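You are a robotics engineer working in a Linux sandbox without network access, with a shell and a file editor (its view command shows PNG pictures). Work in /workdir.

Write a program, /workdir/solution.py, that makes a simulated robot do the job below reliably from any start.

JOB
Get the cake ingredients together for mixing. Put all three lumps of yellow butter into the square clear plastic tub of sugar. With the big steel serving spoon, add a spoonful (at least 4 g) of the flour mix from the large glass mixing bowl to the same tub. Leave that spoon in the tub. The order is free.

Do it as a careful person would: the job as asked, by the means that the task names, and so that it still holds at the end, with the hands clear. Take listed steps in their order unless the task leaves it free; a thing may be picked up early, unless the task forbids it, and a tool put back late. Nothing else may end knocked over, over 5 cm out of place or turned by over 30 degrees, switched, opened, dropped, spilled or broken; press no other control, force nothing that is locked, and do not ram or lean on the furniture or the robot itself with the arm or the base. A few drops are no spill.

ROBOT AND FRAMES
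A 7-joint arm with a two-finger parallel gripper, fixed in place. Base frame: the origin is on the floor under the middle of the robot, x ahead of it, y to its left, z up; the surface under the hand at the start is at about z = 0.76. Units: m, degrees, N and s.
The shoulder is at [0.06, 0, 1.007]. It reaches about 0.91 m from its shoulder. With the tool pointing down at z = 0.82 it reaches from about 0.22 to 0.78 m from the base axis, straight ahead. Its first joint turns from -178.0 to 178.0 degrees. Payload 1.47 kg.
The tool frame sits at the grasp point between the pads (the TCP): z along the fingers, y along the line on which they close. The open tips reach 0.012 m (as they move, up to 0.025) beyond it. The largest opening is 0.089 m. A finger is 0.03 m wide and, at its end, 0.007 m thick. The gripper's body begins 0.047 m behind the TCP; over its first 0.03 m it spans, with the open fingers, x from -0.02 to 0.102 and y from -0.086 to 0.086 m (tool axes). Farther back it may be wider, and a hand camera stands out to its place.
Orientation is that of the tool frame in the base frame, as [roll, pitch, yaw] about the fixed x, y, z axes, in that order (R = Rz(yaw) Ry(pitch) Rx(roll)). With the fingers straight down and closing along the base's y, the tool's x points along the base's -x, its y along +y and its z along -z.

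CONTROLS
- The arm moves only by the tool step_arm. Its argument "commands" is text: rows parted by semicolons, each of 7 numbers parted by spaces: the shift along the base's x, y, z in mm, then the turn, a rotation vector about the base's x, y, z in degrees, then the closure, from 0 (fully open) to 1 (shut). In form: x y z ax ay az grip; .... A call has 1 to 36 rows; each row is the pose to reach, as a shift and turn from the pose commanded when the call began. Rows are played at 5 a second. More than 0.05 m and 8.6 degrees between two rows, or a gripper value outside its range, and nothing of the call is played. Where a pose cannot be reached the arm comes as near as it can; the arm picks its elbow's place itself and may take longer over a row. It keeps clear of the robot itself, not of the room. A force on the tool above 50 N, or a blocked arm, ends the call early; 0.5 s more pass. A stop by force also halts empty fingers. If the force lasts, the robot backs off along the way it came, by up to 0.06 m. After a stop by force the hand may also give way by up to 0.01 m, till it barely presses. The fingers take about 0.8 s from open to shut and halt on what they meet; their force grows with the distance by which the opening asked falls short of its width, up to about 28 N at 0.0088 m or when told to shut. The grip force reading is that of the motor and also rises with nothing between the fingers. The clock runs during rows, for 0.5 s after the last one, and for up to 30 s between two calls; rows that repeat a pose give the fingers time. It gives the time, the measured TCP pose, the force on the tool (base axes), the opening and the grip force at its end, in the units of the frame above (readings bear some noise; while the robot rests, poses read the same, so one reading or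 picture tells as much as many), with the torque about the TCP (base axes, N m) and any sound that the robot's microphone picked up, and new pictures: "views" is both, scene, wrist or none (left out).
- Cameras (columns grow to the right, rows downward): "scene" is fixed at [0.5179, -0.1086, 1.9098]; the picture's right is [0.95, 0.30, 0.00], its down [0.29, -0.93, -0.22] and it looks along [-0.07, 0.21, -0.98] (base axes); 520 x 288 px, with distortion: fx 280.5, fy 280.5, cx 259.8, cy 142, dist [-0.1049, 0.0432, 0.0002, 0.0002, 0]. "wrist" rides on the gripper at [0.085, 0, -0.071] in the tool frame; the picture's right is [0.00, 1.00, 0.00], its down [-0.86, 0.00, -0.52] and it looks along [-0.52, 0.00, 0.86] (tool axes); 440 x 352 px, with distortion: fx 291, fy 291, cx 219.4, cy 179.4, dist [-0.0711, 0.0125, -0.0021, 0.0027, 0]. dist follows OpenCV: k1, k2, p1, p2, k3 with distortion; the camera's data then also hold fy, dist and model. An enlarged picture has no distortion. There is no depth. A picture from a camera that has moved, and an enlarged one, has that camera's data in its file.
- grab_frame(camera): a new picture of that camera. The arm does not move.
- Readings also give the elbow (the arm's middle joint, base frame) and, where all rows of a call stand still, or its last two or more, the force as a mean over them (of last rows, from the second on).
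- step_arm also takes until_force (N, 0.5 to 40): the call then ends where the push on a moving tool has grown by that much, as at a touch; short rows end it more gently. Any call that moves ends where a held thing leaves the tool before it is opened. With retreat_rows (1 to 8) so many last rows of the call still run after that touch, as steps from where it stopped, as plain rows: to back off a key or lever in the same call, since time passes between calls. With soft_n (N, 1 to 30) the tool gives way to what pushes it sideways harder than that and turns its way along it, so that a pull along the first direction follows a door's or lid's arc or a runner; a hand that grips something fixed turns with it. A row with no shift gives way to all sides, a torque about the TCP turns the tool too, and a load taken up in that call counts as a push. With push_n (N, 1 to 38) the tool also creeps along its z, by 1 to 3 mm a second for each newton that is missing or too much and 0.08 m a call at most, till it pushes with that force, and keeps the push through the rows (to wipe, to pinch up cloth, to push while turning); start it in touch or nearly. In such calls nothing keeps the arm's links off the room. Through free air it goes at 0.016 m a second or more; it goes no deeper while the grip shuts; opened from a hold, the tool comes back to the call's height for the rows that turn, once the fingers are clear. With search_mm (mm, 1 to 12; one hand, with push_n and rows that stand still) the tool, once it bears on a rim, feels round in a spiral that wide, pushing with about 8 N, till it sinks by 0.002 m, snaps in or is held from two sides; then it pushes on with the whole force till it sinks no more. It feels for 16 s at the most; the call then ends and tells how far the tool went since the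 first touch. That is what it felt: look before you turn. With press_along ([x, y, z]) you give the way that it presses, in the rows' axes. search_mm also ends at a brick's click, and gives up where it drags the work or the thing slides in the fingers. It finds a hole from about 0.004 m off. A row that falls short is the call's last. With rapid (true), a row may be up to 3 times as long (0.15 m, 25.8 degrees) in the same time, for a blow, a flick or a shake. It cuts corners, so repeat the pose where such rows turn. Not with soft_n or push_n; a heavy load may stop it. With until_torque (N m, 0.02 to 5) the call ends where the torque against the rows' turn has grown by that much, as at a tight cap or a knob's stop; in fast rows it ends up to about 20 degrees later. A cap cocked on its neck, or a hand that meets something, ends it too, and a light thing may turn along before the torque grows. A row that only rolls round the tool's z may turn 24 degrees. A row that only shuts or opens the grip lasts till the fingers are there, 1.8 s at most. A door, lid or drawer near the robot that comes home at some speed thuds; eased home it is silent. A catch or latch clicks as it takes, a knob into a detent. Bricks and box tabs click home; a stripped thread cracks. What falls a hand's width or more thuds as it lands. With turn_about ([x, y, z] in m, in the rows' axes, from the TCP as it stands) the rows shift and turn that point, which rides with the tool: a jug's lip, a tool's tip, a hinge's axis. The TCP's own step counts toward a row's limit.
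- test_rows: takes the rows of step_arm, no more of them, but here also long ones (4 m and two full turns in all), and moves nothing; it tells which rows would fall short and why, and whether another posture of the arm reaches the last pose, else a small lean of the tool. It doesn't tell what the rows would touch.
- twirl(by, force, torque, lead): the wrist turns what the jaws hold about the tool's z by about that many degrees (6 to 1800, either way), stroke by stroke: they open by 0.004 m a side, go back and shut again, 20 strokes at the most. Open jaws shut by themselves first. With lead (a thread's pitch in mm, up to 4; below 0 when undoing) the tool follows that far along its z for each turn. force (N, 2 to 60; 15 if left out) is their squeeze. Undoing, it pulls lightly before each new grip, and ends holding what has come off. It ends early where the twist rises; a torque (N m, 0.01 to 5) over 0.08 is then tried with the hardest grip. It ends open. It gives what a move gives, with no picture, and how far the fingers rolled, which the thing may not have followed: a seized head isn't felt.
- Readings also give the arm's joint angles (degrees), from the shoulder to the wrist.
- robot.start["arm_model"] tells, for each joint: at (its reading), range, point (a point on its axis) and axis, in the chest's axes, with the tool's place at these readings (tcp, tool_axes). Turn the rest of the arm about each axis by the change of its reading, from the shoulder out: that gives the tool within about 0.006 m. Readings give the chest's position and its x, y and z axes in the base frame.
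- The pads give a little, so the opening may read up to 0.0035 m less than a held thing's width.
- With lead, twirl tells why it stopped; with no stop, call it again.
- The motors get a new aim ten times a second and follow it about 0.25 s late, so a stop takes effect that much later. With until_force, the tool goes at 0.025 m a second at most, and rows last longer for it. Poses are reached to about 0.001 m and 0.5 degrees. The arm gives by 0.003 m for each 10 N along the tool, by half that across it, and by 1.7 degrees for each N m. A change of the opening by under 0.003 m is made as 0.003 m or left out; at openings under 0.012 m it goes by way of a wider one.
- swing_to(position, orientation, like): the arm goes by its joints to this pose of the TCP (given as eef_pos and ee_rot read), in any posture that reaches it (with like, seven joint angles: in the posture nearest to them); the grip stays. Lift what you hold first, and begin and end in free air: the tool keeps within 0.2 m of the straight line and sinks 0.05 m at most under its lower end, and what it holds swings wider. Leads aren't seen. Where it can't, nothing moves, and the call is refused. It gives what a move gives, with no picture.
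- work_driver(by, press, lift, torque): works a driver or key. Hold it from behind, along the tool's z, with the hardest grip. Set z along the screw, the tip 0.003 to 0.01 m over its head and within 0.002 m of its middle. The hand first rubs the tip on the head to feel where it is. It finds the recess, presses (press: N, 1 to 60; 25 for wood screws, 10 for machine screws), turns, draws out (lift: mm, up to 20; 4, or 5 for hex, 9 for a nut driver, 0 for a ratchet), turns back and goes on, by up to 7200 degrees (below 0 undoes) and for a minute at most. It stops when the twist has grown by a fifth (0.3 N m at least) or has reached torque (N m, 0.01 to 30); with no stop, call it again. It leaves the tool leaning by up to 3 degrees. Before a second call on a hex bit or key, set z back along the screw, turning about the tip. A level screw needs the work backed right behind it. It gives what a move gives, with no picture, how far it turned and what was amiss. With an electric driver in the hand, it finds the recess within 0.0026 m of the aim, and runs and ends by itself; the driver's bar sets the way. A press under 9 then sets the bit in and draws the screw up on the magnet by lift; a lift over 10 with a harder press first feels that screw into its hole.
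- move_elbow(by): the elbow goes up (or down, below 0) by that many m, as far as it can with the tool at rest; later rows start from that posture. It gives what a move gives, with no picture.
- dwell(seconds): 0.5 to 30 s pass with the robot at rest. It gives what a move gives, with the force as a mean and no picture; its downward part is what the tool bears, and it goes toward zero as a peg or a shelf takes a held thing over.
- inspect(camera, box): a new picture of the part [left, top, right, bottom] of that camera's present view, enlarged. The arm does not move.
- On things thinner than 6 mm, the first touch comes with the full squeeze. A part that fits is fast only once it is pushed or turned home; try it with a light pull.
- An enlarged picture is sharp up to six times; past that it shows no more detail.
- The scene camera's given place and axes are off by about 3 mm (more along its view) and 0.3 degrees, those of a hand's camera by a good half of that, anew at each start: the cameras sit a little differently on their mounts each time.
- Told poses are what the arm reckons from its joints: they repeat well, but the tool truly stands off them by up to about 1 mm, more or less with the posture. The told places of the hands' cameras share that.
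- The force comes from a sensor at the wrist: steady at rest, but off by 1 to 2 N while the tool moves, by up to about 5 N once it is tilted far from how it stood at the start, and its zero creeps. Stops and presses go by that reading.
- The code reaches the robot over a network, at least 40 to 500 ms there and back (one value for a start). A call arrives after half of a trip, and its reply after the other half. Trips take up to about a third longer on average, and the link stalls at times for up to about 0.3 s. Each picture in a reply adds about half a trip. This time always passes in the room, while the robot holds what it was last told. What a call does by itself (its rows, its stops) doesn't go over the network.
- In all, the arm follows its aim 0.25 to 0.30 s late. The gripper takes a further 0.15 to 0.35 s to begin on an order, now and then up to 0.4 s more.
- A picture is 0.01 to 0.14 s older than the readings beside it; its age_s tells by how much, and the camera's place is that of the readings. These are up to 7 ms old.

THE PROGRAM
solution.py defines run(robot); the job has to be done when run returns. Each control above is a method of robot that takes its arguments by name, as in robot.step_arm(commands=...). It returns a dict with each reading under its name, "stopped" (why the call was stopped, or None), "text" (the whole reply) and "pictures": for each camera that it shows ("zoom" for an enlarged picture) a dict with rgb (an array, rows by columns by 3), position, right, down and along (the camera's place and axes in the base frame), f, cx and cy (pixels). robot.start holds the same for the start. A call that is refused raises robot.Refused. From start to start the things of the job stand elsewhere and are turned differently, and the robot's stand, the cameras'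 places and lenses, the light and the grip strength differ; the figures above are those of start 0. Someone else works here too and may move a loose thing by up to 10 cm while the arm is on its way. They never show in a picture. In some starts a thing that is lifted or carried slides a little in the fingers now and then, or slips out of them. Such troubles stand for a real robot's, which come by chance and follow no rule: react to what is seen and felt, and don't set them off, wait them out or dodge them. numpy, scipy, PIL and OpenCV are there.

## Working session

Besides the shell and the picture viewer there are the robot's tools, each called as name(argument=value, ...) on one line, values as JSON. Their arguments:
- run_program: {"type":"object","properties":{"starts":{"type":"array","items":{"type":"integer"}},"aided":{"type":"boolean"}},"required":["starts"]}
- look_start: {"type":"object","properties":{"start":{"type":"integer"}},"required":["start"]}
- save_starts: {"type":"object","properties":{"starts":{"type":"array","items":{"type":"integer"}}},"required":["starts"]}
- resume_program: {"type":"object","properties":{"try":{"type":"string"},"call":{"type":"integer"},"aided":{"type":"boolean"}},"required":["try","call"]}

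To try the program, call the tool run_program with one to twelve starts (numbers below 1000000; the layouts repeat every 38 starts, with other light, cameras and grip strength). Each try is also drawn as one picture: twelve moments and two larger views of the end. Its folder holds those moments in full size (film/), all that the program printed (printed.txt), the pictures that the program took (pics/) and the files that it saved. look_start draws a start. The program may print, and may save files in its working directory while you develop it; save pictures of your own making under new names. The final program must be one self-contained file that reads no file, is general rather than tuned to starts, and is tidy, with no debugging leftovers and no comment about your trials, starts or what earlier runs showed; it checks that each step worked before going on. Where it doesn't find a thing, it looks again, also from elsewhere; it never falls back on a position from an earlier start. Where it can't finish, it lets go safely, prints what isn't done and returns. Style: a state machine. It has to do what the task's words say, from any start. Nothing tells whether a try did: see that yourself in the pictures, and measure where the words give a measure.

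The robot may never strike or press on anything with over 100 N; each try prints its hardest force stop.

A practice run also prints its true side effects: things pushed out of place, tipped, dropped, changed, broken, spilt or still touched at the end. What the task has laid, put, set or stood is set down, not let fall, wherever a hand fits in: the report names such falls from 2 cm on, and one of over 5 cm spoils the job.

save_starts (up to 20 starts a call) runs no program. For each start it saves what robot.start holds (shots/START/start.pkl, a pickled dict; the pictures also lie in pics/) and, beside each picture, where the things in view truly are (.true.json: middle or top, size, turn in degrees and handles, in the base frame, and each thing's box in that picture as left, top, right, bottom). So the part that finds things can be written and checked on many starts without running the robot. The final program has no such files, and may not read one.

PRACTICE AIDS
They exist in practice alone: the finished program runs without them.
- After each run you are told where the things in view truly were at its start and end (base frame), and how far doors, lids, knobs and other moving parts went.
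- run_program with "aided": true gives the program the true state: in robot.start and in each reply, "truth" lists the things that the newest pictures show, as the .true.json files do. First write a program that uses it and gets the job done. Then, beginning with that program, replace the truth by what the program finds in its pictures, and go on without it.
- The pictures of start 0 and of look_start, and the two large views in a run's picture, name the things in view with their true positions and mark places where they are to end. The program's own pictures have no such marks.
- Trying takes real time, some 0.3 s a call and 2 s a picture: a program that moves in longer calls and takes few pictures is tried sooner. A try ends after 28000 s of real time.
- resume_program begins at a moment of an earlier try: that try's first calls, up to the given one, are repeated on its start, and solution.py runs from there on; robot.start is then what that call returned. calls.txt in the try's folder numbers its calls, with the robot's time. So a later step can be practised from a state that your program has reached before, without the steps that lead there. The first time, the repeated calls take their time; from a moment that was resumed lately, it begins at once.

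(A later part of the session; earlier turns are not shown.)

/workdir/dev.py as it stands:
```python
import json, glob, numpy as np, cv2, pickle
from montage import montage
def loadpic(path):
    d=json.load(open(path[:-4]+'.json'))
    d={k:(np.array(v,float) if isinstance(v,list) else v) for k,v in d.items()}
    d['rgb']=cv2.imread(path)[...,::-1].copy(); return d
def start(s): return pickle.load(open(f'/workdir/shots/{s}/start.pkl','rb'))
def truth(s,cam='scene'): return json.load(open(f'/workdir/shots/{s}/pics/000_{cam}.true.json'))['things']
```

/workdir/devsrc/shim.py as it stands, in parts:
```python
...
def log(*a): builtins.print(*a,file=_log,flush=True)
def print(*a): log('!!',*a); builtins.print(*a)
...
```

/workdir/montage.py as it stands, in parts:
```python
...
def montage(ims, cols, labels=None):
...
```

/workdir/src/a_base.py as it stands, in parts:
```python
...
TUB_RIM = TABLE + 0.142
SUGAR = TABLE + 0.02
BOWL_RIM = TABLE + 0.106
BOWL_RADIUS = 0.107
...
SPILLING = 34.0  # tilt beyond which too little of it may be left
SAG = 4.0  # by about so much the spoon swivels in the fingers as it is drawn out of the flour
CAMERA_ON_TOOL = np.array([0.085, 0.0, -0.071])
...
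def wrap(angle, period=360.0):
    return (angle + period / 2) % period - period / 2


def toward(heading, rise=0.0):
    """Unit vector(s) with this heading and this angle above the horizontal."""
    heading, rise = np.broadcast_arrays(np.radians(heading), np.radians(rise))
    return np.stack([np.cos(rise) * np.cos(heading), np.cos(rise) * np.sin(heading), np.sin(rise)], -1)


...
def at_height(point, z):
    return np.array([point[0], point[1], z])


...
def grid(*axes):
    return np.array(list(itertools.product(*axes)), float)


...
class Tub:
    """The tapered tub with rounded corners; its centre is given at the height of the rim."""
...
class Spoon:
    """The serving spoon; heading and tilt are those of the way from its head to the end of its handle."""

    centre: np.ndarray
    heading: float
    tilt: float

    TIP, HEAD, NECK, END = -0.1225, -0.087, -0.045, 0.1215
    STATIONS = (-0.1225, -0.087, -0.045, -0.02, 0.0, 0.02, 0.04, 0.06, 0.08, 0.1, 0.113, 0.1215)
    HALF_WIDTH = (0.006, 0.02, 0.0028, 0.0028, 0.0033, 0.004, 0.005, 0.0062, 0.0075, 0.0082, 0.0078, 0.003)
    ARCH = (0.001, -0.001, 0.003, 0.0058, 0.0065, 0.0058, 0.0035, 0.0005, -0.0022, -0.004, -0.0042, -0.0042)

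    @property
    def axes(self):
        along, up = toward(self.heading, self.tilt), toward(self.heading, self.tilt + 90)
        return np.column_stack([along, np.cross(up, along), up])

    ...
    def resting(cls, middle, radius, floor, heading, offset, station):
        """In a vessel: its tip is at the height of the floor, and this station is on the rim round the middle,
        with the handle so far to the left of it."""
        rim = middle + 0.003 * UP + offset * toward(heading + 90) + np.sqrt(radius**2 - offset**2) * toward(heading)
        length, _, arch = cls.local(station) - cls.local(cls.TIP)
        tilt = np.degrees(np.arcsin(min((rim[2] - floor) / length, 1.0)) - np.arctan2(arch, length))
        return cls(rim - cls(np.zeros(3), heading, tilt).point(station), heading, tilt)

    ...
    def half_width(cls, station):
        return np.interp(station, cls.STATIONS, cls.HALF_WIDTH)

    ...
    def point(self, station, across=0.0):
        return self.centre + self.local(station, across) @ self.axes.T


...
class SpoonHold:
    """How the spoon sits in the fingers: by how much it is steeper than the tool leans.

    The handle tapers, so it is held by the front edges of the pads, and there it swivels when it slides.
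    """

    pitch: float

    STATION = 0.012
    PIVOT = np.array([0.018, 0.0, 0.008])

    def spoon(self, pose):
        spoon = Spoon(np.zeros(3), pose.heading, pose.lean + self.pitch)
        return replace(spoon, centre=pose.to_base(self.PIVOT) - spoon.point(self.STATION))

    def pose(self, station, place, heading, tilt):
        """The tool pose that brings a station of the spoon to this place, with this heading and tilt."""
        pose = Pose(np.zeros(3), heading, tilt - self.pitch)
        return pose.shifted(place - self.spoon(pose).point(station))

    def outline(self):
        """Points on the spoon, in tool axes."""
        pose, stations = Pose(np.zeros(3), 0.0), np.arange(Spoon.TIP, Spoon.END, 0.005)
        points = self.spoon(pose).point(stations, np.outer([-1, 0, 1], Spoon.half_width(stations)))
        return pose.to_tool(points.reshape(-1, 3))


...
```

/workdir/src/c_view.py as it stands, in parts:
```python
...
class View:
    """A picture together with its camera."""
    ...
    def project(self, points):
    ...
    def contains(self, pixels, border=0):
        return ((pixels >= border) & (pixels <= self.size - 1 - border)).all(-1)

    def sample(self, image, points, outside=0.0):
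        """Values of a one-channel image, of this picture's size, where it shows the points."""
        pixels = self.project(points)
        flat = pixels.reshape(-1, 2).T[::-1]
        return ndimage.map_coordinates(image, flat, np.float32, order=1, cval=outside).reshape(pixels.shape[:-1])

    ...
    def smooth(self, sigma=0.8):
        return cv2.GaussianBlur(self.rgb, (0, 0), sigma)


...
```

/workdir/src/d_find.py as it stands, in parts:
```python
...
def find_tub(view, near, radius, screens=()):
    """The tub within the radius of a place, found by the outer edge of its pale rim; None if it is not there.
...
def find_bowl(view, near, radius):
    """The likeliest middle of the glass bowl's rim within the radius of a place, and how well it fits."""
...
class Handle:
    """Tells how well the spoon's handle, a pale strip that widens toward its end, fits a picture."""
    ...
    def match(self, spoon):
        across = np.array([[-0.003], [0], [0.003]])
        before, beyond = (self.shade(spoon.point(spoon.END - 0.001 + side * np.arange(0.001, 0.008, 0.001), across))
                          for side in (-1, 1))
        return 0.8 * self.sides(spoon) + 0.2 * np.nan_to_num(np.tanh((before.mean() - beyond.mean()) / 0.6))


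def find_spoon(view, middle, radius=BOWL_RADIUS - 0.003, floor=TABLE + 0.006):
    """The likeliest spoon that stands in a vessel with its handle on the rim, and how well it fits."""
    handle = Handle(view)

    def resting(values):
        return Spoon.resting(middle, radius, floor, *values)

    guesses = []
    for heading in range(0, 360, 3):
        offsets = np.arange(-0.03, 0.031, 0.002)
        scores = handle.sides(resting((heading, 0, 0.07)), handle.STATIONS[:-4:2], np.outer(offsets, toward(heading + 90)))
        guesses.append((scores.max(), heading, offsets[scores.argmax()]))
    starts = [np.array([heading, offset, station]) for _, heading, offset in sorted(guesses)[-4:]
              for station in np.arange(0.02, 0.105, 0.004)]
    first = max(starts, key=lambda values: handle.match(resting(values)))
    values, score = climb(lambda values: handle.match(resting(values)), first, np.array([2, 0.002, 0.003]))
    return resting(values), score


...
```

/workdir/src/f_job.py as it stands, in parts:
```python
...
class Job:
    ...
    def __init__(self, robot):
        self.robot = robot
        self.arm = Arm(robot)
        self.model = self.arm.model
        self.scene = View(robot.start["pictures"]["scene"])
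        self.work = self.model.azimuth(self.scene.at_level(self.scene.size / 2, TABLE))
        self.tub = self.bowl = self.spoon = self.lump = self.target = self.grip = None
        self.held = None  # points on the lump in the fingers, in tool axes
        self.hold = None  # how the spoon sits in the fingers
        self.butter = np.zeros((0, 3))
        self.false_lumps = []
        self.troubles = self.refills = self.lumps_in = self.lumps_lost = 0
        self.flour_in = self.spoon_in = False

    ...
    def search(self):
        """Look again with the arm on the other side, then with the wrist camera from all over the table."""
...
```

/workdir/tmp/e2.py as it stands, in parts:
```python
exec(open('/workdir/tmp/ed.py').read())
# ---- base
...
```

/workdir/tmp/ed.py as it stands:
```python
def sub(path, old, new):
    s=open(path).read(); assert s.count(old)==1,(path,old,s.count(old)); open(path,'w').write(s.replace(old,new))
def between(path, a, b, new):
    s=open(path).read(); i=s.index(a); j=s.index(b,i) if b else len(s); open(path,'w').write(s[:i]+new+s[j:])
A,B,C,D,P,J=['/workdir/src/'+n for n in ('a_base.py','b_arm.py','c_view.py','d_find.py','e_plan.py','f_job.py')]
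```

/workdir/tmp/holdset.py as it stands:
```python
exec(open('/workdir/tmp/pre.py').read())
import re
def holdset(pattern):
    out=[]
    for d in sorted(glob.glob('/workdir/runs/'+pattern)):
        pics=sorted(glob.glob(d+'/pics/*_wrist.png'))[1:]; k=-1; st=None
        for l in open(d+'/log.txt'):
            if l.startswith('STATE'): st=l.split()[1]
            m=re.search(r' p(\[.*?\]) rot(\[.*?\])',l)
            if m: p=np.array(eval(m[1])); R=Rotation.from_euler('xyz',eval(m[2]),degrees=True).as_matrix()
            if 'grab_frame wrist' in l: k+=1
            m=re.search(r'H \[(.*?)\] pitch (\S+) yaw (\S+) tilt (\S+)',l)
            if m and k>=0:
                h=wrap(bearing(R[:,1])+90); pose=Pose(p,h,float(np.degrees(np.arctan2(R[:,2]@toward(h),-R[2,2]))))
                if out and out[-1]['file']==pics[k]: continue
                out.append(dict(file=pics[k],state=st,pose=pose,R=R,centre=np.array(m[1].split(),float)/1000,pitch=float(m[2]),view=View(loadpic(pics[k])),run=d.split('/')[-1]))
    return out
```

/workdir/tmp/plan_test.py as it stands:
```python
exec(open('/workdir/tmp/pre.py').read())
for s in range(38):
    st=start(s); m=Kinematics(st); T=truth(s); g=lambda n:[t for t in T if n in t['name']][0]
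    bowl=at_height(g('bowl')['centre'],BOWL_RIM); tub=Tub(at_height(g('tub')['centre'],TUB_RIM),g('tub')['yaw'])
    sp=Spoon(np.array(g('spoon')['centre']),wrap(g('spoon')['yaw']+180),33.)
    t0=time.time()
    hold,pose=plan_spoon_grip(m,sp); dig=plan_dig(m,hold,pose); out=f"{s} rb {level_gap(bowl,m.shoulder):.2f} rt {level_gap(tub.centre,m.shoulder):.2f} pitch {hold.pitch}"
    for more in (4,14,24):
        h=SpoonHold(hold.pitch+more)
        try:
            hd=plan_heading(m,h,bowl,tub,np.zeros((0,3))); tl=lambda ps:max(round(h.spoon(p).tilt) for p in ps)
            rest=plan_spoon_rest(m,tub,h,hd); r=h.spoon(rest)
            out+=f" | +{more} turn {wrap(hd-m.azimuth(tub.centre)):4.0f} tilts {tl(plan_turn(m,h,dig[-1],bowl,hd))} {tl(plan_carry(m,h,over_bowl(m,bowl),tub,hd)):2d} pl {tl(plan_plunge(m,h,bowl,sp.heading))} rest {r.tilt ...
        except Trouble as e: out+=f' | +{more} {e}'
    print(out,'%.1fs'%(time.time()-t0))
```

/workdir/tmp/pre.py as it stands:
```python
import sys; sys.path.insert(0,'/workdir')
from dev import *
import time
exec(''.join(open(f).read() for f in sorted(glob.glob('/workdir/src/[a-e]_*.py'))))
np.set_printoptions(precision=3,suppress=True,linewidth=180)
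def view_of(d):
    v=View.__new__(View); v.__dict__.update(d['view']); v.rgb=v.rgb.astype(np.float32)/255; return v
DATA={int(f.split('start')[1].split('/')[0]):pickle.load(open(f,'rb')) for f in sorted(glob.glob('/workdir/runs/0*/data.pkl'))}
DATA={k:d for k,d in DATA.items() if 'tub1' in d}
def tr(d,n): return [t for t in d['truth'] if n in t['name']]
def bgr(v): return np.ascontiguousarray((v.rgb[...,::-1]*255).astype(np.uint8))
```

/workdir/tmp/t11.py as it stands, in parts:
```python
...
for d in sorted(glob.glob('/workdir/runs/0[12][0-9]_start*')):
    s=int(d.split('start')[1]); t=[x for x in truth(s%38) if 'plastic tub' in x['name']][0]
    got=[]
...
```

View /workdir/tmp/m.png

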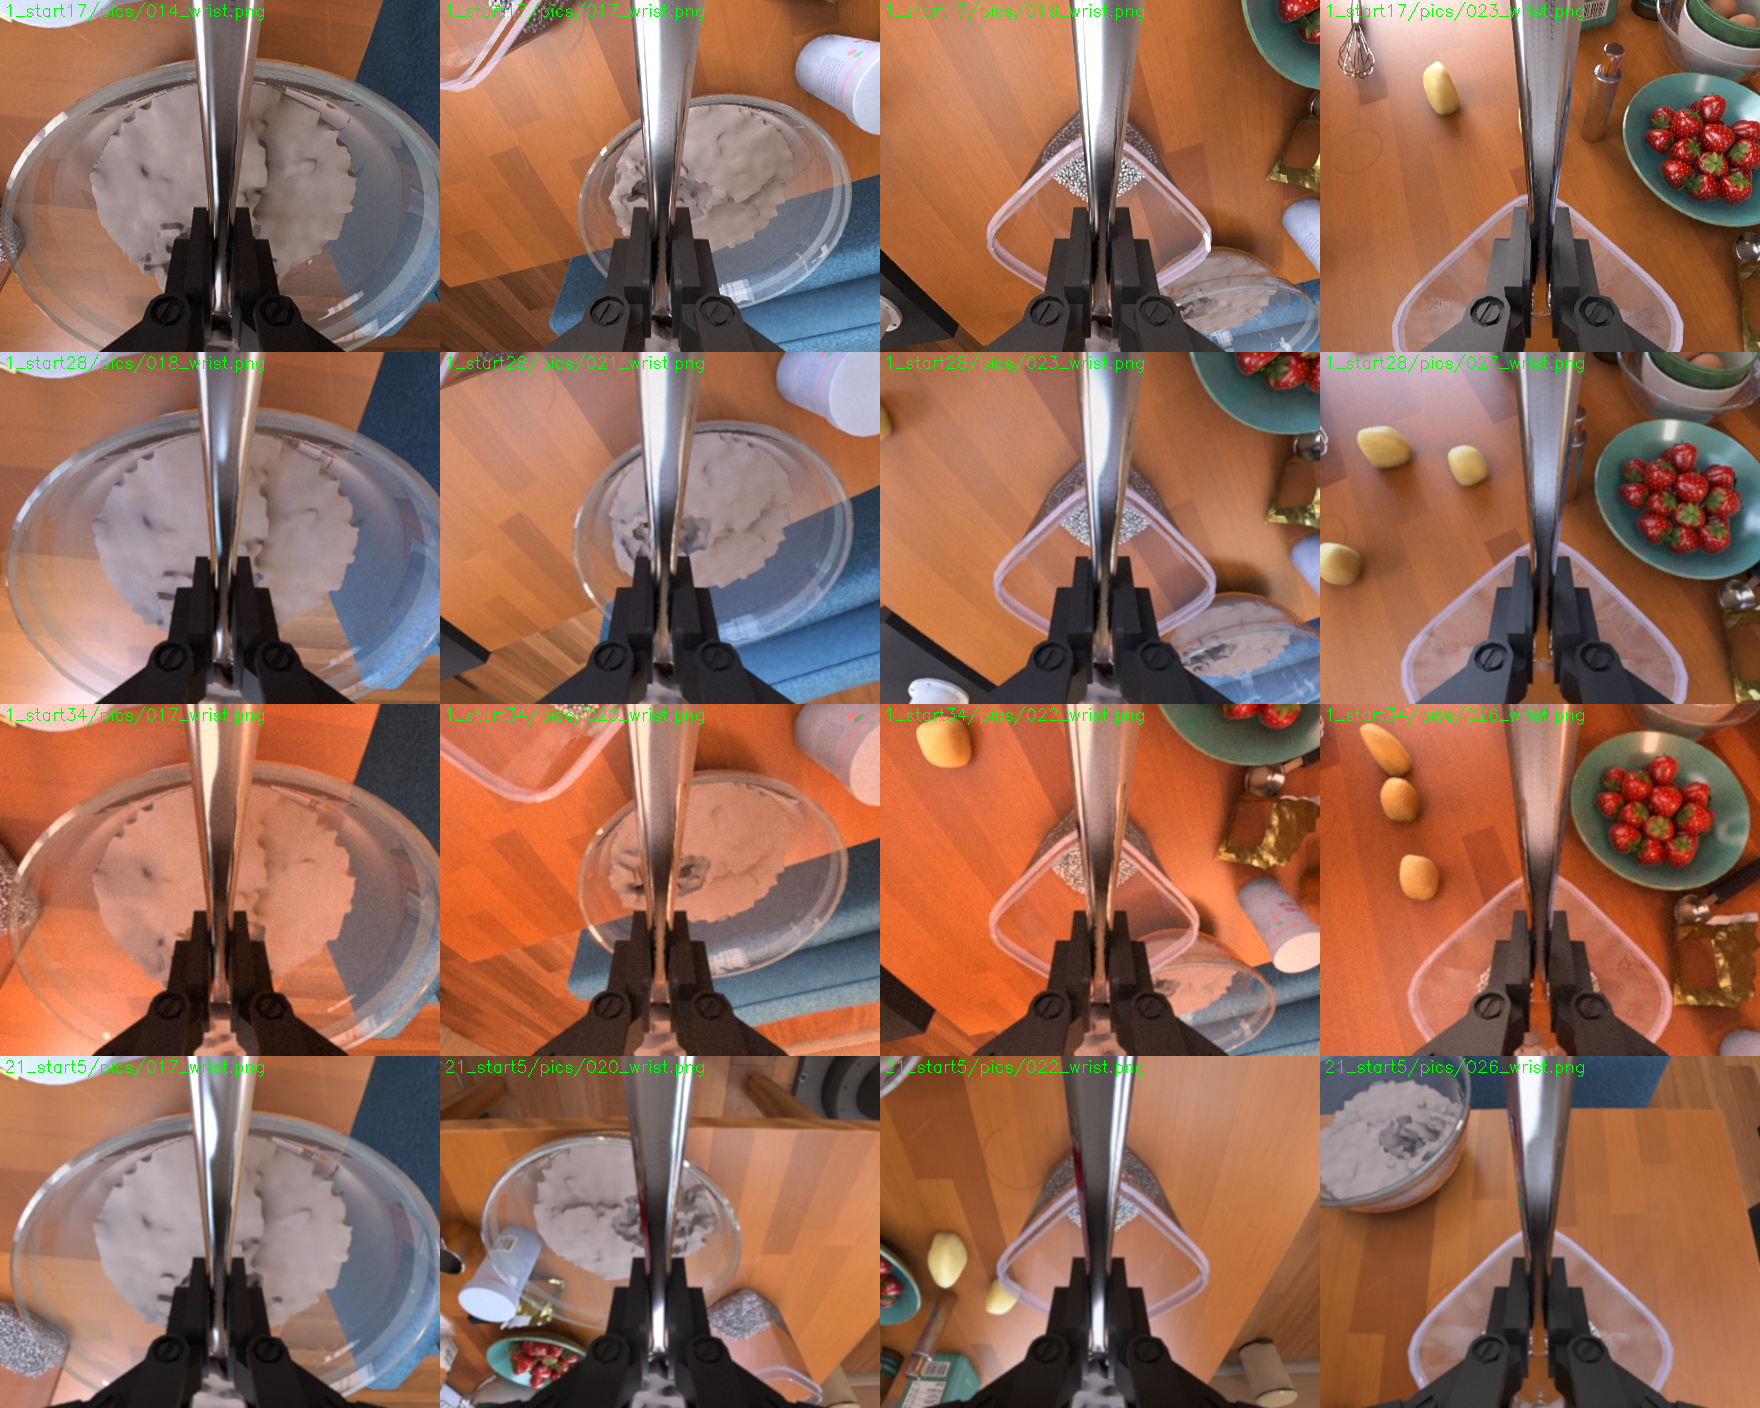

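```bash
cd /workdir && cat > tmp/t12.py <<'EOF'
exec(open('/workdir/tmp/pre.py').read())
import re
def spoonset():
    out={}
    for d in sorted(glob.glob('/workdir/runs/0[12][0-9]_start*')):
        if not os.path.exists(d+'/log.txt'): continue
        pics=sorted(glob.glob(d+'/pics/*_wrist.png'))[1:]; k=-1; st=None; s=int(d.split('start')[1])
        for l in open(d+'/log.txt'):
            if l.startswith('STATE'): st=l.split()[1]
            if 'grab_frame wrist' in l:
                k+=1
                if st=='size_up_spoon' and k<len(pics): out[s]=pics[k]; break
    return out
import os
S=spoonset(); 
sets=[]
for s,f in S.items():
    T=truth(s%38); g=lambda n:[t for t in T if n in t['name']][0]
    v=View(loadpic(f)); tb=at_height(g('bowl')['centre'],BOWL_RIM)
    b,sc=find_bowl(v,tb+[0.003,0.002,0],0.12)
    if np.linalg.norm(b-tb)>0.02: print('skip',s); continue
    sets.append((s,v,b,tb,Spoon(np.array(g('spoon')['centre']),wrap(g('spoon')['yaw']+180),33.)))
print(len(sets),'bowl err',np.mean([(1000*(b-tb))@np.c_[toward(t.heading),toward(t.heading+90)] for s,v,b,tb,t in sets],0),np.std([(1000*(b-tb))@np.c_[toward(t.heading),toward(t.heading+90)] for s,v,b,tb,t in sets],0))
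ST=Spoon.STATIONS
for end,rad in ((0.1215,0.104),(0.1255,0.101),(0.1265,0.100)):
    Spoon.END=end; Spoon.STATIONS=ST[:-2]+(end-0.0085,end)
    E=[]
    for s,v,b,tb,t in sets:
        sp,sc=find_spoon(v,b,rad); E.append([*(1000*(sp.point(0.017)-t.point(0.017))@t.axes),wrap(sp.heading-t.heading),sp.tilt-33,sc])
    print(end,rad,np.mean(E,0),np.std(E,0),np.min(E,0),np.max(E,0))
EOF
python3 tmp/t12.py
```

```text
24 bowl err [1.47  0.511] [1.82  1.227]
0.1215 0.104 [ 4.957  1.993 -1.901 -0.786  1.124  0.75 ] [1.207 1.349 0.836 0.38  0.199 0.038] [ 2.586 -1.094 -3.507 -1.497  0.672  0.636] [ 7.275  5.154 -0.563  0.008  1.481  0.833]
0.1255 0.101 [ 1.35   2.097  0.011 -0.833  0.941  0.713] [1.138 1.397 0.816 0.453 0.199 0.037] [-0.915 -1.273 -1.627 -1.765  0.522  0.606] [3.628 5.31  1.388 0.068 1.388 0.792]
0.1265 0.1 [ 0.627  2.142  0.527 -0.789  0.961  0.704] [1.258 1.422 0.835 0.505 0.211 0.038] [-2.057 -1.36  -1.12  -1.666  0.547  0.594] [2.886 5.201 1.838 0.238 1.345 0.784]
```

```bash
cd /workdir && cat > tmp/e3.py <<'EOF'
exec(open('/workdir/tmp/ed.py').read())
sub(A,'''    TIP, HEAD, NECK, END = -0.1225, -0.087, -0.045, 0.1215
    STATIONS = (-0.1225, -0.087, -0.045, -0.02, 0.0, 0.02, 0.04, 0.06, 0.08, 0.1, 0.113, 0.1215)''','''    TIP, HEAD, END = -0.1225, -0.087, 0.1255
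    STATIONS = (-0.1225, -0.087, -0.045, -0.02, 0.002, 0.024, 0.044, 0.064, 0.084, 0.104, 0.117, 0.1255)''')
sub(A,'''    STATION = 0.012
    PIVOT = np.array([0.018, 0.0, 0.008])''','''    STATION = 0.016
    PIVOT = np.array([0.018, 0.0, 0.006])''')
sub(D,'radius=BOWL_RADIUS - 0.003,','radius=BOWL_RADIUS - 0.006,')
EOF
python3 tmp/e3.py; grep -n NECK src/*; sed -i 's/^for end,rad in .*/for end,rad in ((0.1255,0.101),):/' tmp/t12.py; python3 tmp/t12.py
```

```text
24 bowl err [1.47  0.511] [1.82  1.227]
0.1255 0.101 [ 1.165  2.063 -0.35  -0.832  0.737  0.722] [1.224 1.392 0.822 0.411 0.204 0.037] [-1.226 -1.238 -1.981 -1.607  0.331  0.613] [3.567 5.264 1.016 0.198 1.162 0.803]
```

```bash
cd /workdir && sed -i 's/^SAG = 4.0/SAG = 2.0/' src/a_base.py && sed -i 's/for more in (4,14,24)/for more in (2,10,20)/; s/for s in range(38)/for s in ([int(a) for a in sys.argv[1:]] or range(38))/' tmp/plan_test.py && python3 tmp/plan_test.py 5 6 14 22 28 31 32 34 37; python3 -c "
import pickle; d=pickle.load(open('/workdir/shots/0/start.pkl','rb')); print(d['arm_model'])"
```

```text
5 rb 0.64 rt 0.51 pitch 8 | +2 turn -113 tilts 14  2 pl 42 rest 48 z0.784 | +10 turn -113 tilts 20  2 pl 42 rest 48 z0.776 | +20 turn -113 tilts 29  2 pl 42 rest 46 z0.776 3.5s
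6 rb 0.65 rt 0.47 pitch 8 | +2 turn -149 tilts 14  2 pl 42 rest 48 z0.784 | +10 turn -149 tilts 20  2 pl 42 rest 48 z0.776 | +20 turn -149 tilts 29  2 pl 42 rest 46 z0.776 3.4s
14 rb 0.65 rt 0.49 pitch 8 | +2 turn   64 tilts 14  2 pl 42 rest 48 z0.784 | +10 turn   64 tilts 20  2 pl 42 rest 48 z0.776 | +20 turn   64 tilts 32  2 pl 42 rest 46 z0.776 2.5s
22 rb 0.65 rt 0.48 pitch 8 | +2 turn   39 tilts 14  2 pl 42 rest 48 z0.784 | +10 turn -141 tilts 20  2 pl 42 rest 48 z0.776 | +20 turn -141 tilts 32  2 pl 42 rest 46 z0.776 2.9s
28 rb 0.59 rt 0.59 pitch 8 | +2 turn   36 tilts 14  2 pl 42 rest 48 z0.784 | +10 turn  -54 tilts 14  5 pl 42 rest 48 z0.776 | +20 turn  -54 tilts 20 17 pl 42 rest 46 z0.776 3.0s
31 rb 0.66 rt 0.67 pitch 8 | +2 turn  -49 tilts 14 20 pl 42 rest 48 z0.784 | +10 turn   41 tilts 23 29 pl 42 rest 48 z0.776 | +20 no way was found to bring the spoon to the tub 4.8s
32 rb 0.65 rt 0.54 pitch 8 | +2 turn   43 tilts 14  2 pl 42 rest 48 z0.784 | +10 turn   43 tilts 20  2 pl 42 rest 48 z0.776 | +20 turn -137 tilts 29  2 pl 42 rest 46 z0.776 2.6s
34 rb 0.65 rt 0.63 pitch 8 | +2 turn   54 tilts 14  8 pl 42 rest 48 z0.784 | +10 turn   54 tilts 20 17 pl 42 rest 48 z0.776 | +20 turn   54 tilts 29 29 pl 42 rest 46 z0.776 4.3s
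37 rb 0.66 rt 0.65 pitch 8 | +2 turn  -69 tilts 14 11 pl 42 rest 48 z0.784 | +10 turn  -69 tilts 23 20 pl 42 rest 48 z0.776 | +20 turn  -69 tilts 32 32 pl 42 rest 46 z0.776 5.2s
{'at': [54.05, 6.03, 0.36, 80.79, -0.04, 93.16, -125.58], 'range': [[-175.0, 175.0], [-116.0, 118.0], [-175.0, 175.0], [-3.0, 181.0], [-175.0, 175.0], [-95.0, 178.0], [-175.0, 175.0]], 'point': [[0.06, 0.0, 0.0], [0.06, 0.0, 0.0], [0.0781, 0.0249, 0.2914], [0.1085, 0.0674, 0.2859], [0.305, 0.342, 0.3822], [0.305, 0.342, 0.3822], [0.3493, 0.4038, 0.2852]], 'axis': [[0.0, 0.0, 1.0], [-0.8096, 0.587, 0.0], [0.0617, 0.0851, 0.9945], [-0.8132, 0.582, 0.0007], [0.5811, 0.8119, 0.0554], [-0.8132, 0.582, -0.0001], [0.0002, 0.0002, -1.0]], 'slides': [False, False, False, False, False, False, False], 'tcp': [0.3493, 0.4038, 0.1354], 'tool_axes': [[-1.0, 0.0002, -0.0002], [0.0002, 1.0, 0.0002], [0.0002, 0.0002, -1.0]]}
```

```bash
cd /workdir && cat tmp/h1.py tmp/h2.py | head -70
```

```text
exec(open('/workdir/tmp/holdset.py').read())
S=holdset('019*'); print(len(S))
ims=[]
for d in S[1::6][:4]+S[2::6][4:8]+S[3::6][8:12]:
    ps=d['pose']; sp=Spoon(ps.to_base(d['centre']),ps.heading,ps.lean+d['pitch']); v=d['view']
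    im=cv2.resize(bgr(v),None,fx=2,fy=2,interpolation=cv2.INTER_CUBIC)
    st=np.arange(-0.12,0.12,0.005)
    for sg in(-1,1):
        for q in v.project(sp.point(st,sg*sp.half_width(st))): cv2.circle(im,tuple((2*q+.5).astype(int).tolist()),1,(0,255,0),-1)
    ims.append(im[:,320:570])
cv2.imwrite('tmp/a.png',np.vstack([np.hstack(ims[:6]),np.hstack(ims[6:])]))
exec(open('/workdir/tmp/holdset.py').read())
S=holdset('019*')
def edges(view,pose,centre,pitch):
    sp=Spoon(pose.to_base(centre),pose.heading,pose.lean+pitch)
    st=np.arange(0.02,0.115,0.002)
    l,r=(view.project(sp.point(st,s*sp.half_width(st))) for s in(-1,1))
    return st,l,r
def fit(d,pivot,station):
    v=d['view']; ps=d['pose']
    im=np.log(v.smooth(0.8)+0.1)
    rows=np.arange(4,190,3.)
    def at(cols): 
        return np.stack([ndimage.map_coordinates(im[...,c],[np.broadcast_to(rows,cols.shape),cols],order=1) for c in range(3)],-1)
    cols=np.arange(120,320.)
    I=im[rows.astype(int)]
    def band(a,b): # mean over columns x+a..x+b
        return np.mean([np.roll(I,-k,1) for k in range(a,b+1)],0)
    E={}
    for s in(-1,1):
        f=lambda a,b: band(*sorted((s*a,s*b)))
        step=np.abs(f(1,3)-f(-3,-1)).max(-1); rough=np.maximum(np.abs(f(2,4)-f(6,8)).max(-1),np.abs(f(2,4)-f(11,13)).max(-1))
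        E[s]=np.tanh(step/0.25)-0.7*np.tanh(rough/0.25)
    best=[]
    for pitch in np.arange(-16,36,1.):
        sp=Spoon(np.zeros(3),0,pitch); tool=Pose(np.zeros(3),0,0)
        c=tool.to_tool(-sp.point(station))+pivot
        st,l,r=edges(v,ps,c,pitch)
        if l[0,0]>r[0,0]: l,r=r,l
        L=np.interp(rows,l[::-1,1],l[::-1,0]); R=np.interp(rows,r[::-1,1],r[::-1,0])
        sh=grid(np.arange(-16,17),np.arange(-8,9))
        off=sh[:,:1]*(1-rows/190)+sh[:,1:]*rows/190
        idx=np.broadcast_to(np.arange(len(rows)),off.shape)
        sc=(ndimage.map_coordinates(E[-1],[idx,L+off],order=1)+ndimage.map_coordinates(E[1],[idx,R+off],order=1)).mean(1)/2
        best.append((sc.max(),pitch,*sh[sc.argmax()]))
    return max(best)
for d in S:
    sp=Spoon(np.zeros(3),0,d['pitch']); tool=Pose(np.zeros(3),0,0)
    piv=d['centre']+tool.to_tool(sp.point(0.032))
    if d is S[0] or d['run']!=last: piv0=piv.copy(); piv0[1]=0; print(d['run'],'f',round(d['view'].f),(1000*d['pose'].to_tool(d['view'].eye)).round(1))
    last=d['run']
    b=fit(d,piv0,0.032)
    print('   ',d['state'][:6],(1000*piv).round(1),'true',d['pitch'],'fit',b[1],'err',b[1]-d['pitch'],'score %.2f'%b[0],b[2],b[3])
```

```bash
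cd /workdir && cat > tmp/t13.py <<'EOF'
exec(open('/workdir/tmp/pre.py').read())
import re,os
ims=[]
for d in sorted(glob.glob('/workdir/runs/'+sys.argv[1])):
    if not os.path.exists(d+'/log.txt'): continue
    L=open(d+'/log.txt').read()
    if 'STATE check' not in L: continue
    tail=L[L.rindex('STATE check'):]
    m=re.search(r'tub (\[.*?\]) y(\S+)',tail); sp=re.search(r'spoon (\[.*?\]) y(\S+) t(\S+)',tail)
    if not m or not sp: continue
    v=View(loadpic(sorted(glob.glob(d+'/pics/*_wrist.png'))[-1]))
    c=at_height(eval(m[1]),TUB_RIM); tub=find_tub(v,c,0.03)
    t=Spoon(np.array(eval(sp[1])),float(sp[2])+180,float(sp[3]))
    s,sc=find_spoon(v,c,0.064,t.point(Spoon.TIP)[2])
    print(d[-12:],tub is not None,'tip z %.3f tilt %.0f'%(t.point(Spoon.TIP)[2],t.tilt),'score %.2f'%sc,'true %.2f'%Handle(v).match(t),(1000*(s.centre-t.centre)).round(),round(wrap(s.heading-t.heading)))
    im=bgr(v)
    for q in v.project(s.point(np.arange(-0.12,0.125,0.01))): cv2.circle(im,tuple(q.astype(int).tolist()),1,(0,255,0),-1)
    ims.append(im)
cv2.imwrite('tmp/m.png',cv2.resize(montage(ims[:20],5),None,fx=0.8,fy=0.8))
EOF
python3 tmp/t13.py '0[12][80]_*'
```

```text
/018_start10 True tip z 0.782 tilt 45 score 0.59 true 0.47 [5. 2. 1.] 3
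s/018_start3 True tip z 0.784 tilt 46 score 0.33 true -0.43 [  5. -14.  -7.] -3
s/018_start5 True tip z 0.783 tilt 45 score 0.55 true 0.02 [ 9. -1.  1.] 4
s/018_start6 True tip z 0.770 tilt 58 score 0.80 true 0.36 [ 14. -26.  14.] 2
s/018_start8 True tip z 0.805 tilt 38 score 0.35 true 0.15 [-2. 18. -6.] -10
s/018_start9 True tip z 0.810 tilt 36 score 0.25 true 0.13 [-19. -50. -14.] 3
/020_start13 True tip z 0.766 tilt 51 score 0.51 true -0.18 [29. 12. 23.] 4
/020_start15 True tip z 0.771 tilt 48 score 0.72 true 0.69 [0. 2. 1.] 0
/020_start28 True tip z 0.769 tilt 49 score 0.66 true 0.52 [ 2. -3.  2.] 5
/020_start31 True tip z 0.772 tilt 48 score 0.39 true -0.35 [ 8. -2. -0.] -1
/020_start37 True tip z 0.776 tilt 47 score 0.59 true -0.23 [10. -3. -2.] -1
```

View /workdir/tmp/m.png

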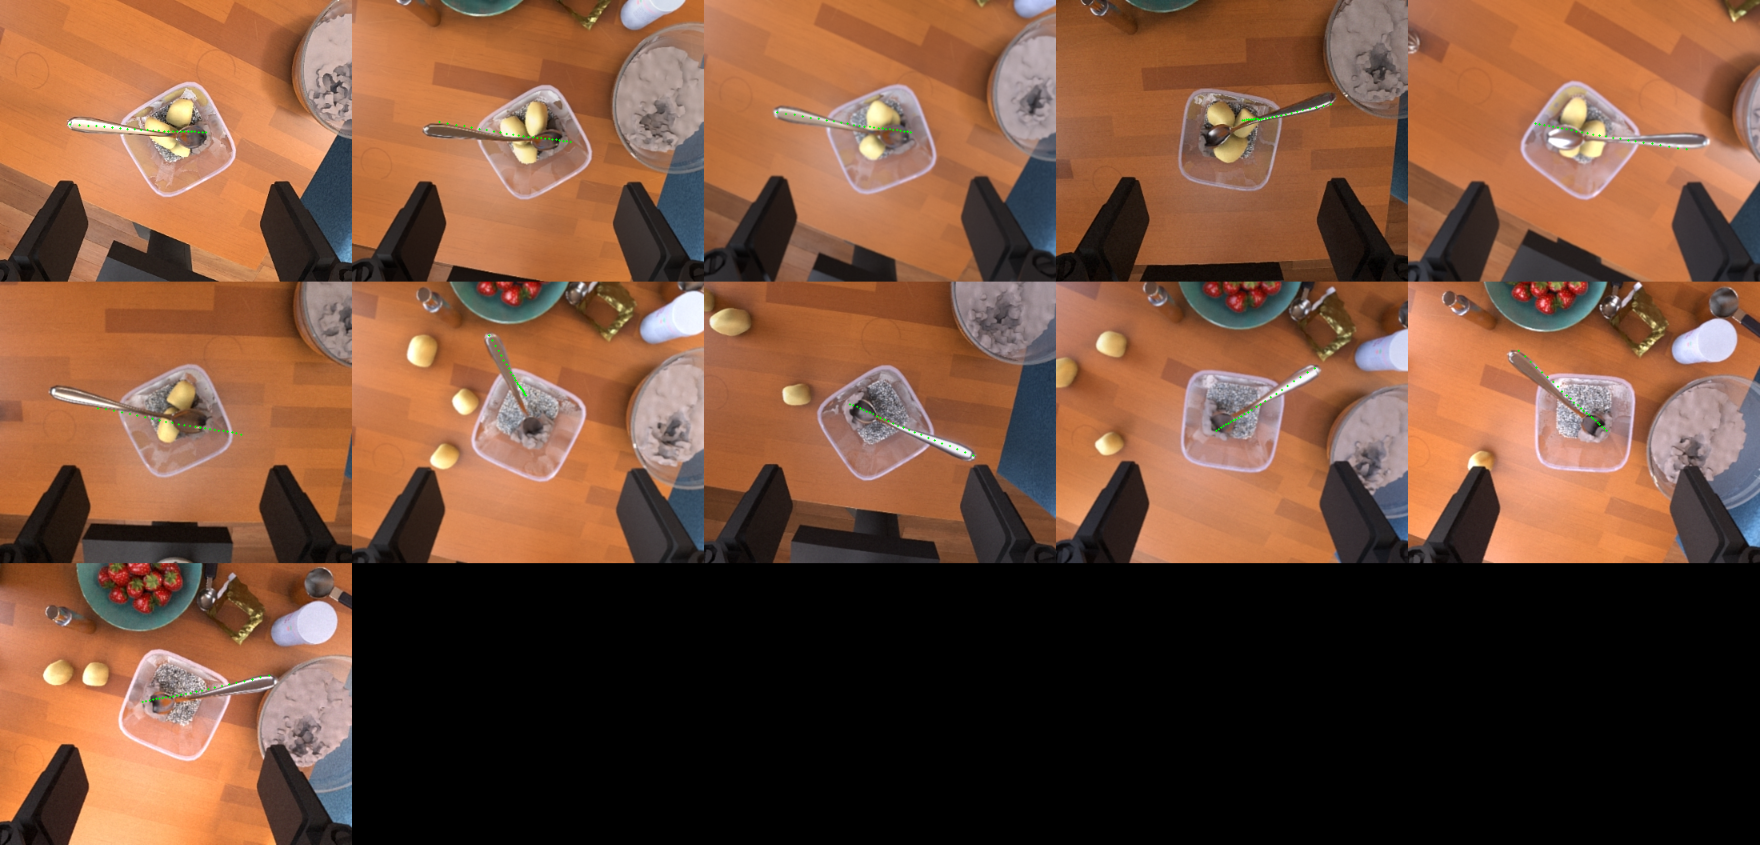

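```bash
cd /workdir && cat > tmp/t14.py <<'EOF'
src=open('/workdir/tmp/t12.py').read(); exec(src[:src.index('ST=Spoon')])
ends=[];none=[]
for d in sorted(glob.glob('/workdir/runs/0[12][0-9]_*')):
    if not os.path.exists(d+'/log.txt'): continue
    L=open(d+'/log.txt').read()
    if 'STATE check' not in L: continue
    tail=L[L.rindex('STATE check'):]
    m=re.search(r'tub (\[.*?\]) y(\S+)',tail); sp=re.search(r'spoon (\[.*?\]) y(\S+) t(\S+)',tail)
    if not m or not sp: continue
    v=View(loadpic(sorted(glob.glob(d+'/pics/*_wrist.png'))[-1]))
    ends.append((v,at_height(eval(m[1]),TUB_RIM),Spoon(np.array(eval(sp[1])),float(sp[2])+180,float(sp[3]))))
for s in range(40):
    t=[x for x in truth(s) if 'plastic tub' in x['name']][0]; v=View(start(s)['pictures']['wrist']); c=at_height(t['centre'],TUB_RIM)
    if v.contains(v.project(c),60): none.append((v,c))
print(len(ends),len(none))
for a,b in ((1,0),(0.5,1),(0.3,1.5),(0,2)):
    def init(self,view):
        self.view=view; L=np.log(view.smooth(0.7)+0.1); self.blue=a*L[...,2]+b*(L[...,2]-L[...,0])
    Handle.__init__=init
    E=[]
    for s,v,bw,tb,t in sets:
        sp,sc=find_spoon(v,bw); E.append([*(1000*(sp.point(0.017)-t.point(0.017))@t.axes),wrap(sp.heading-t.heading),sc])
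    print(a,b,'bowl',np.mean(E,0),np.std(E,0),np.min(E,0),np.max(E,0))
    R=[(find_spoon(v,c,0.064,t.point(Spoon.TIP)[2]),t) for v,c,t in ends]
    print('   ends',np.sort([r[0][1] for r in R]).round(2)[:10],'max dh',max(abs(wrap(r[0][0].heading-r[1].heading)) for r in R))
    print('   none',np.sort([find_spoon(v,c,0.064,0.785)[1] for v,c in none]).round(2)[-8:])
EOF
python3 tmp/t14.py
```

```text
24 bowl err [1.47  0.511] [1.82  1.227]
34 23
1 0 bowl [ 1.165  2.063 -0.35  -0.832  0.722] [1.224 1.392 0.822 0.411 0.037] [-1.226 -1.238 -1.981 -1.607  0.613] [3.567 5.264 1.016 0.198 0.803]
   ends [0.25 0.25 0.26 0.33 0.35 0.35 0.36 0.36 0.37 0.38] max dh 10.188519977719807
   none [0.35 0.37 0.37 0.38 0.38 0.46 0.51 0.54]
0.5 1 bowl [ 2.006  1.643 -0.575 -1.03   0.714] [1.409 1.313 0.828 0.343 0.032] [-0.718 -1.162 -2.    -1.569  0.634] [ 5.278  4.972  0.805 -0.169  0.788]
   ends [0.32 0.33 0.36 0.37 0.38 0.39 0.41 0.41 0.45 0.45] max dh 20.32698890723202
   none [0.37 0.38 0.39 0.4  0.41 0.41 0.41 0.47]
0.3 1.5 bowl [ 2.563  1.244 -0.723 -1.097  0.721] [1.692 1.184 0.866 0.246 0.034] [-0.857 -1.568 -2.239 -1.684  0.638] [ 6.228  3.3    0.824 -0.605  0.789]
   ends [0.22 0.28 0.33 0.37 0.38 0.39 0.41 0.42 0.44 0.44] max dh 24.121576145225447
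   none [0.38 0.38 0.4  0.41 0.43 0.43 0.44 0.44]
0 2 bowl [ 2.627  0.809 -0.741 -0.842  0.711] [1.834 1.342 0.882 0.887 0.034] [-0.935 -2.296 -2.33  -1.703  0.645] [5.863 2.92  0.857 3.169 0.784]
   ends [0.29 0.34 0.4  0.4  0.41 0.42 0.42 0.44 0.45 0.52] max dh 86.9094505325448
   none [0.38 0.38 0.38 0.39 0.42 0.43 0.47 0.5 ]
```

```bash
cd /workdir && cat > tmp/t15.py <<'EOF'
src=open('/workdir/tmp/t14.py').read().replace("exec(src[:src.index('ST=Spoon')])","exec(open('/workdir/tmp/pre.py').read()); import re,os"); exec(src[:src.index('for a,b in')])
def shows_handle(view, tub, heading):
    logs = np.moveaxis(np.log(view.smooth(0.7) + 0.1), -1, 0)
    stations = np.arange(0.06, 0.116, 0.004)
    half = Spoon.half_width(stations)
    across = np.vstack([np.outer([-0.7, 0, 0.7], half), half + 0.003, -half - 0.003])
    points = np.array([Spoon.resting(tub.centre, 0.064, SUGAR + 0.01, heading + turn, offset, station).point(stations, across)
                       for turn, offset, station in grid(range(-24, 25, 6), np.arange(-0.03, 0.031, 0.002), (0.01, 0.03, 0.05))])
    colours = np.stack([view.sample(channel, points, np.nan) for channel in logs], -1)
    unlike = np.linalg.norm(colours[:, :3, None] - colours[:, None, 3:], axis=-1).mean(1).min(1)
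    alike = np.linalg.norm(colours[:, 3] - colours[:, 4], axis=-1)
    return np.nan_to_num(np.tanh((unlike-K*alike) / 0.25)).mean(-1).max()
for K in (0,0.5,1):
    t0=time.time()
    print(K,np.sort([shows_handle(v,Tub(c,0),t.heading+5) for v,c,t in ends]).round(2)[:12],time.time()-t0)
    print(np.sort([shows_handle(v,Tub(c,0),h) for v,c in none for h in (0,90,180,270)]).round(2)[-40::3])
EOF
python3 tmp/t15.py
```

```text
34 23
0 [0.89 0.89 0.9  0.91 0.92 0.93 0.93 0.93 0.95 0.95 0.95 0.96] 15.98577332496643
[0.91 0.92 0.93 0.93 0.94 0.95 0.96 0.96 0.96 0.97 0.97 0.98 0.99 1.  ]
0.5 [0.51 0.77 0.77 0.78 0.78 0.81 0.83 0.84 0.88 0.89 0.89 0.89] 15.13852334022522
[0.35 0.39 0.41 0.43 0.46 0.47 0.51 0.52 0.54 0.58 0.6  0.69 0.75 0.91]
1 [0.2  0.35 0.53 0.56 0.61 0.64 0.69 0.71 0.74 0.75 0.77 0.79] 10.18317723274231
[0.09 0.1  0.11 0.12 0.14 0.17 0.22 0.24 0.26 0.3  0.37 0.39 0.45 0.62]
```

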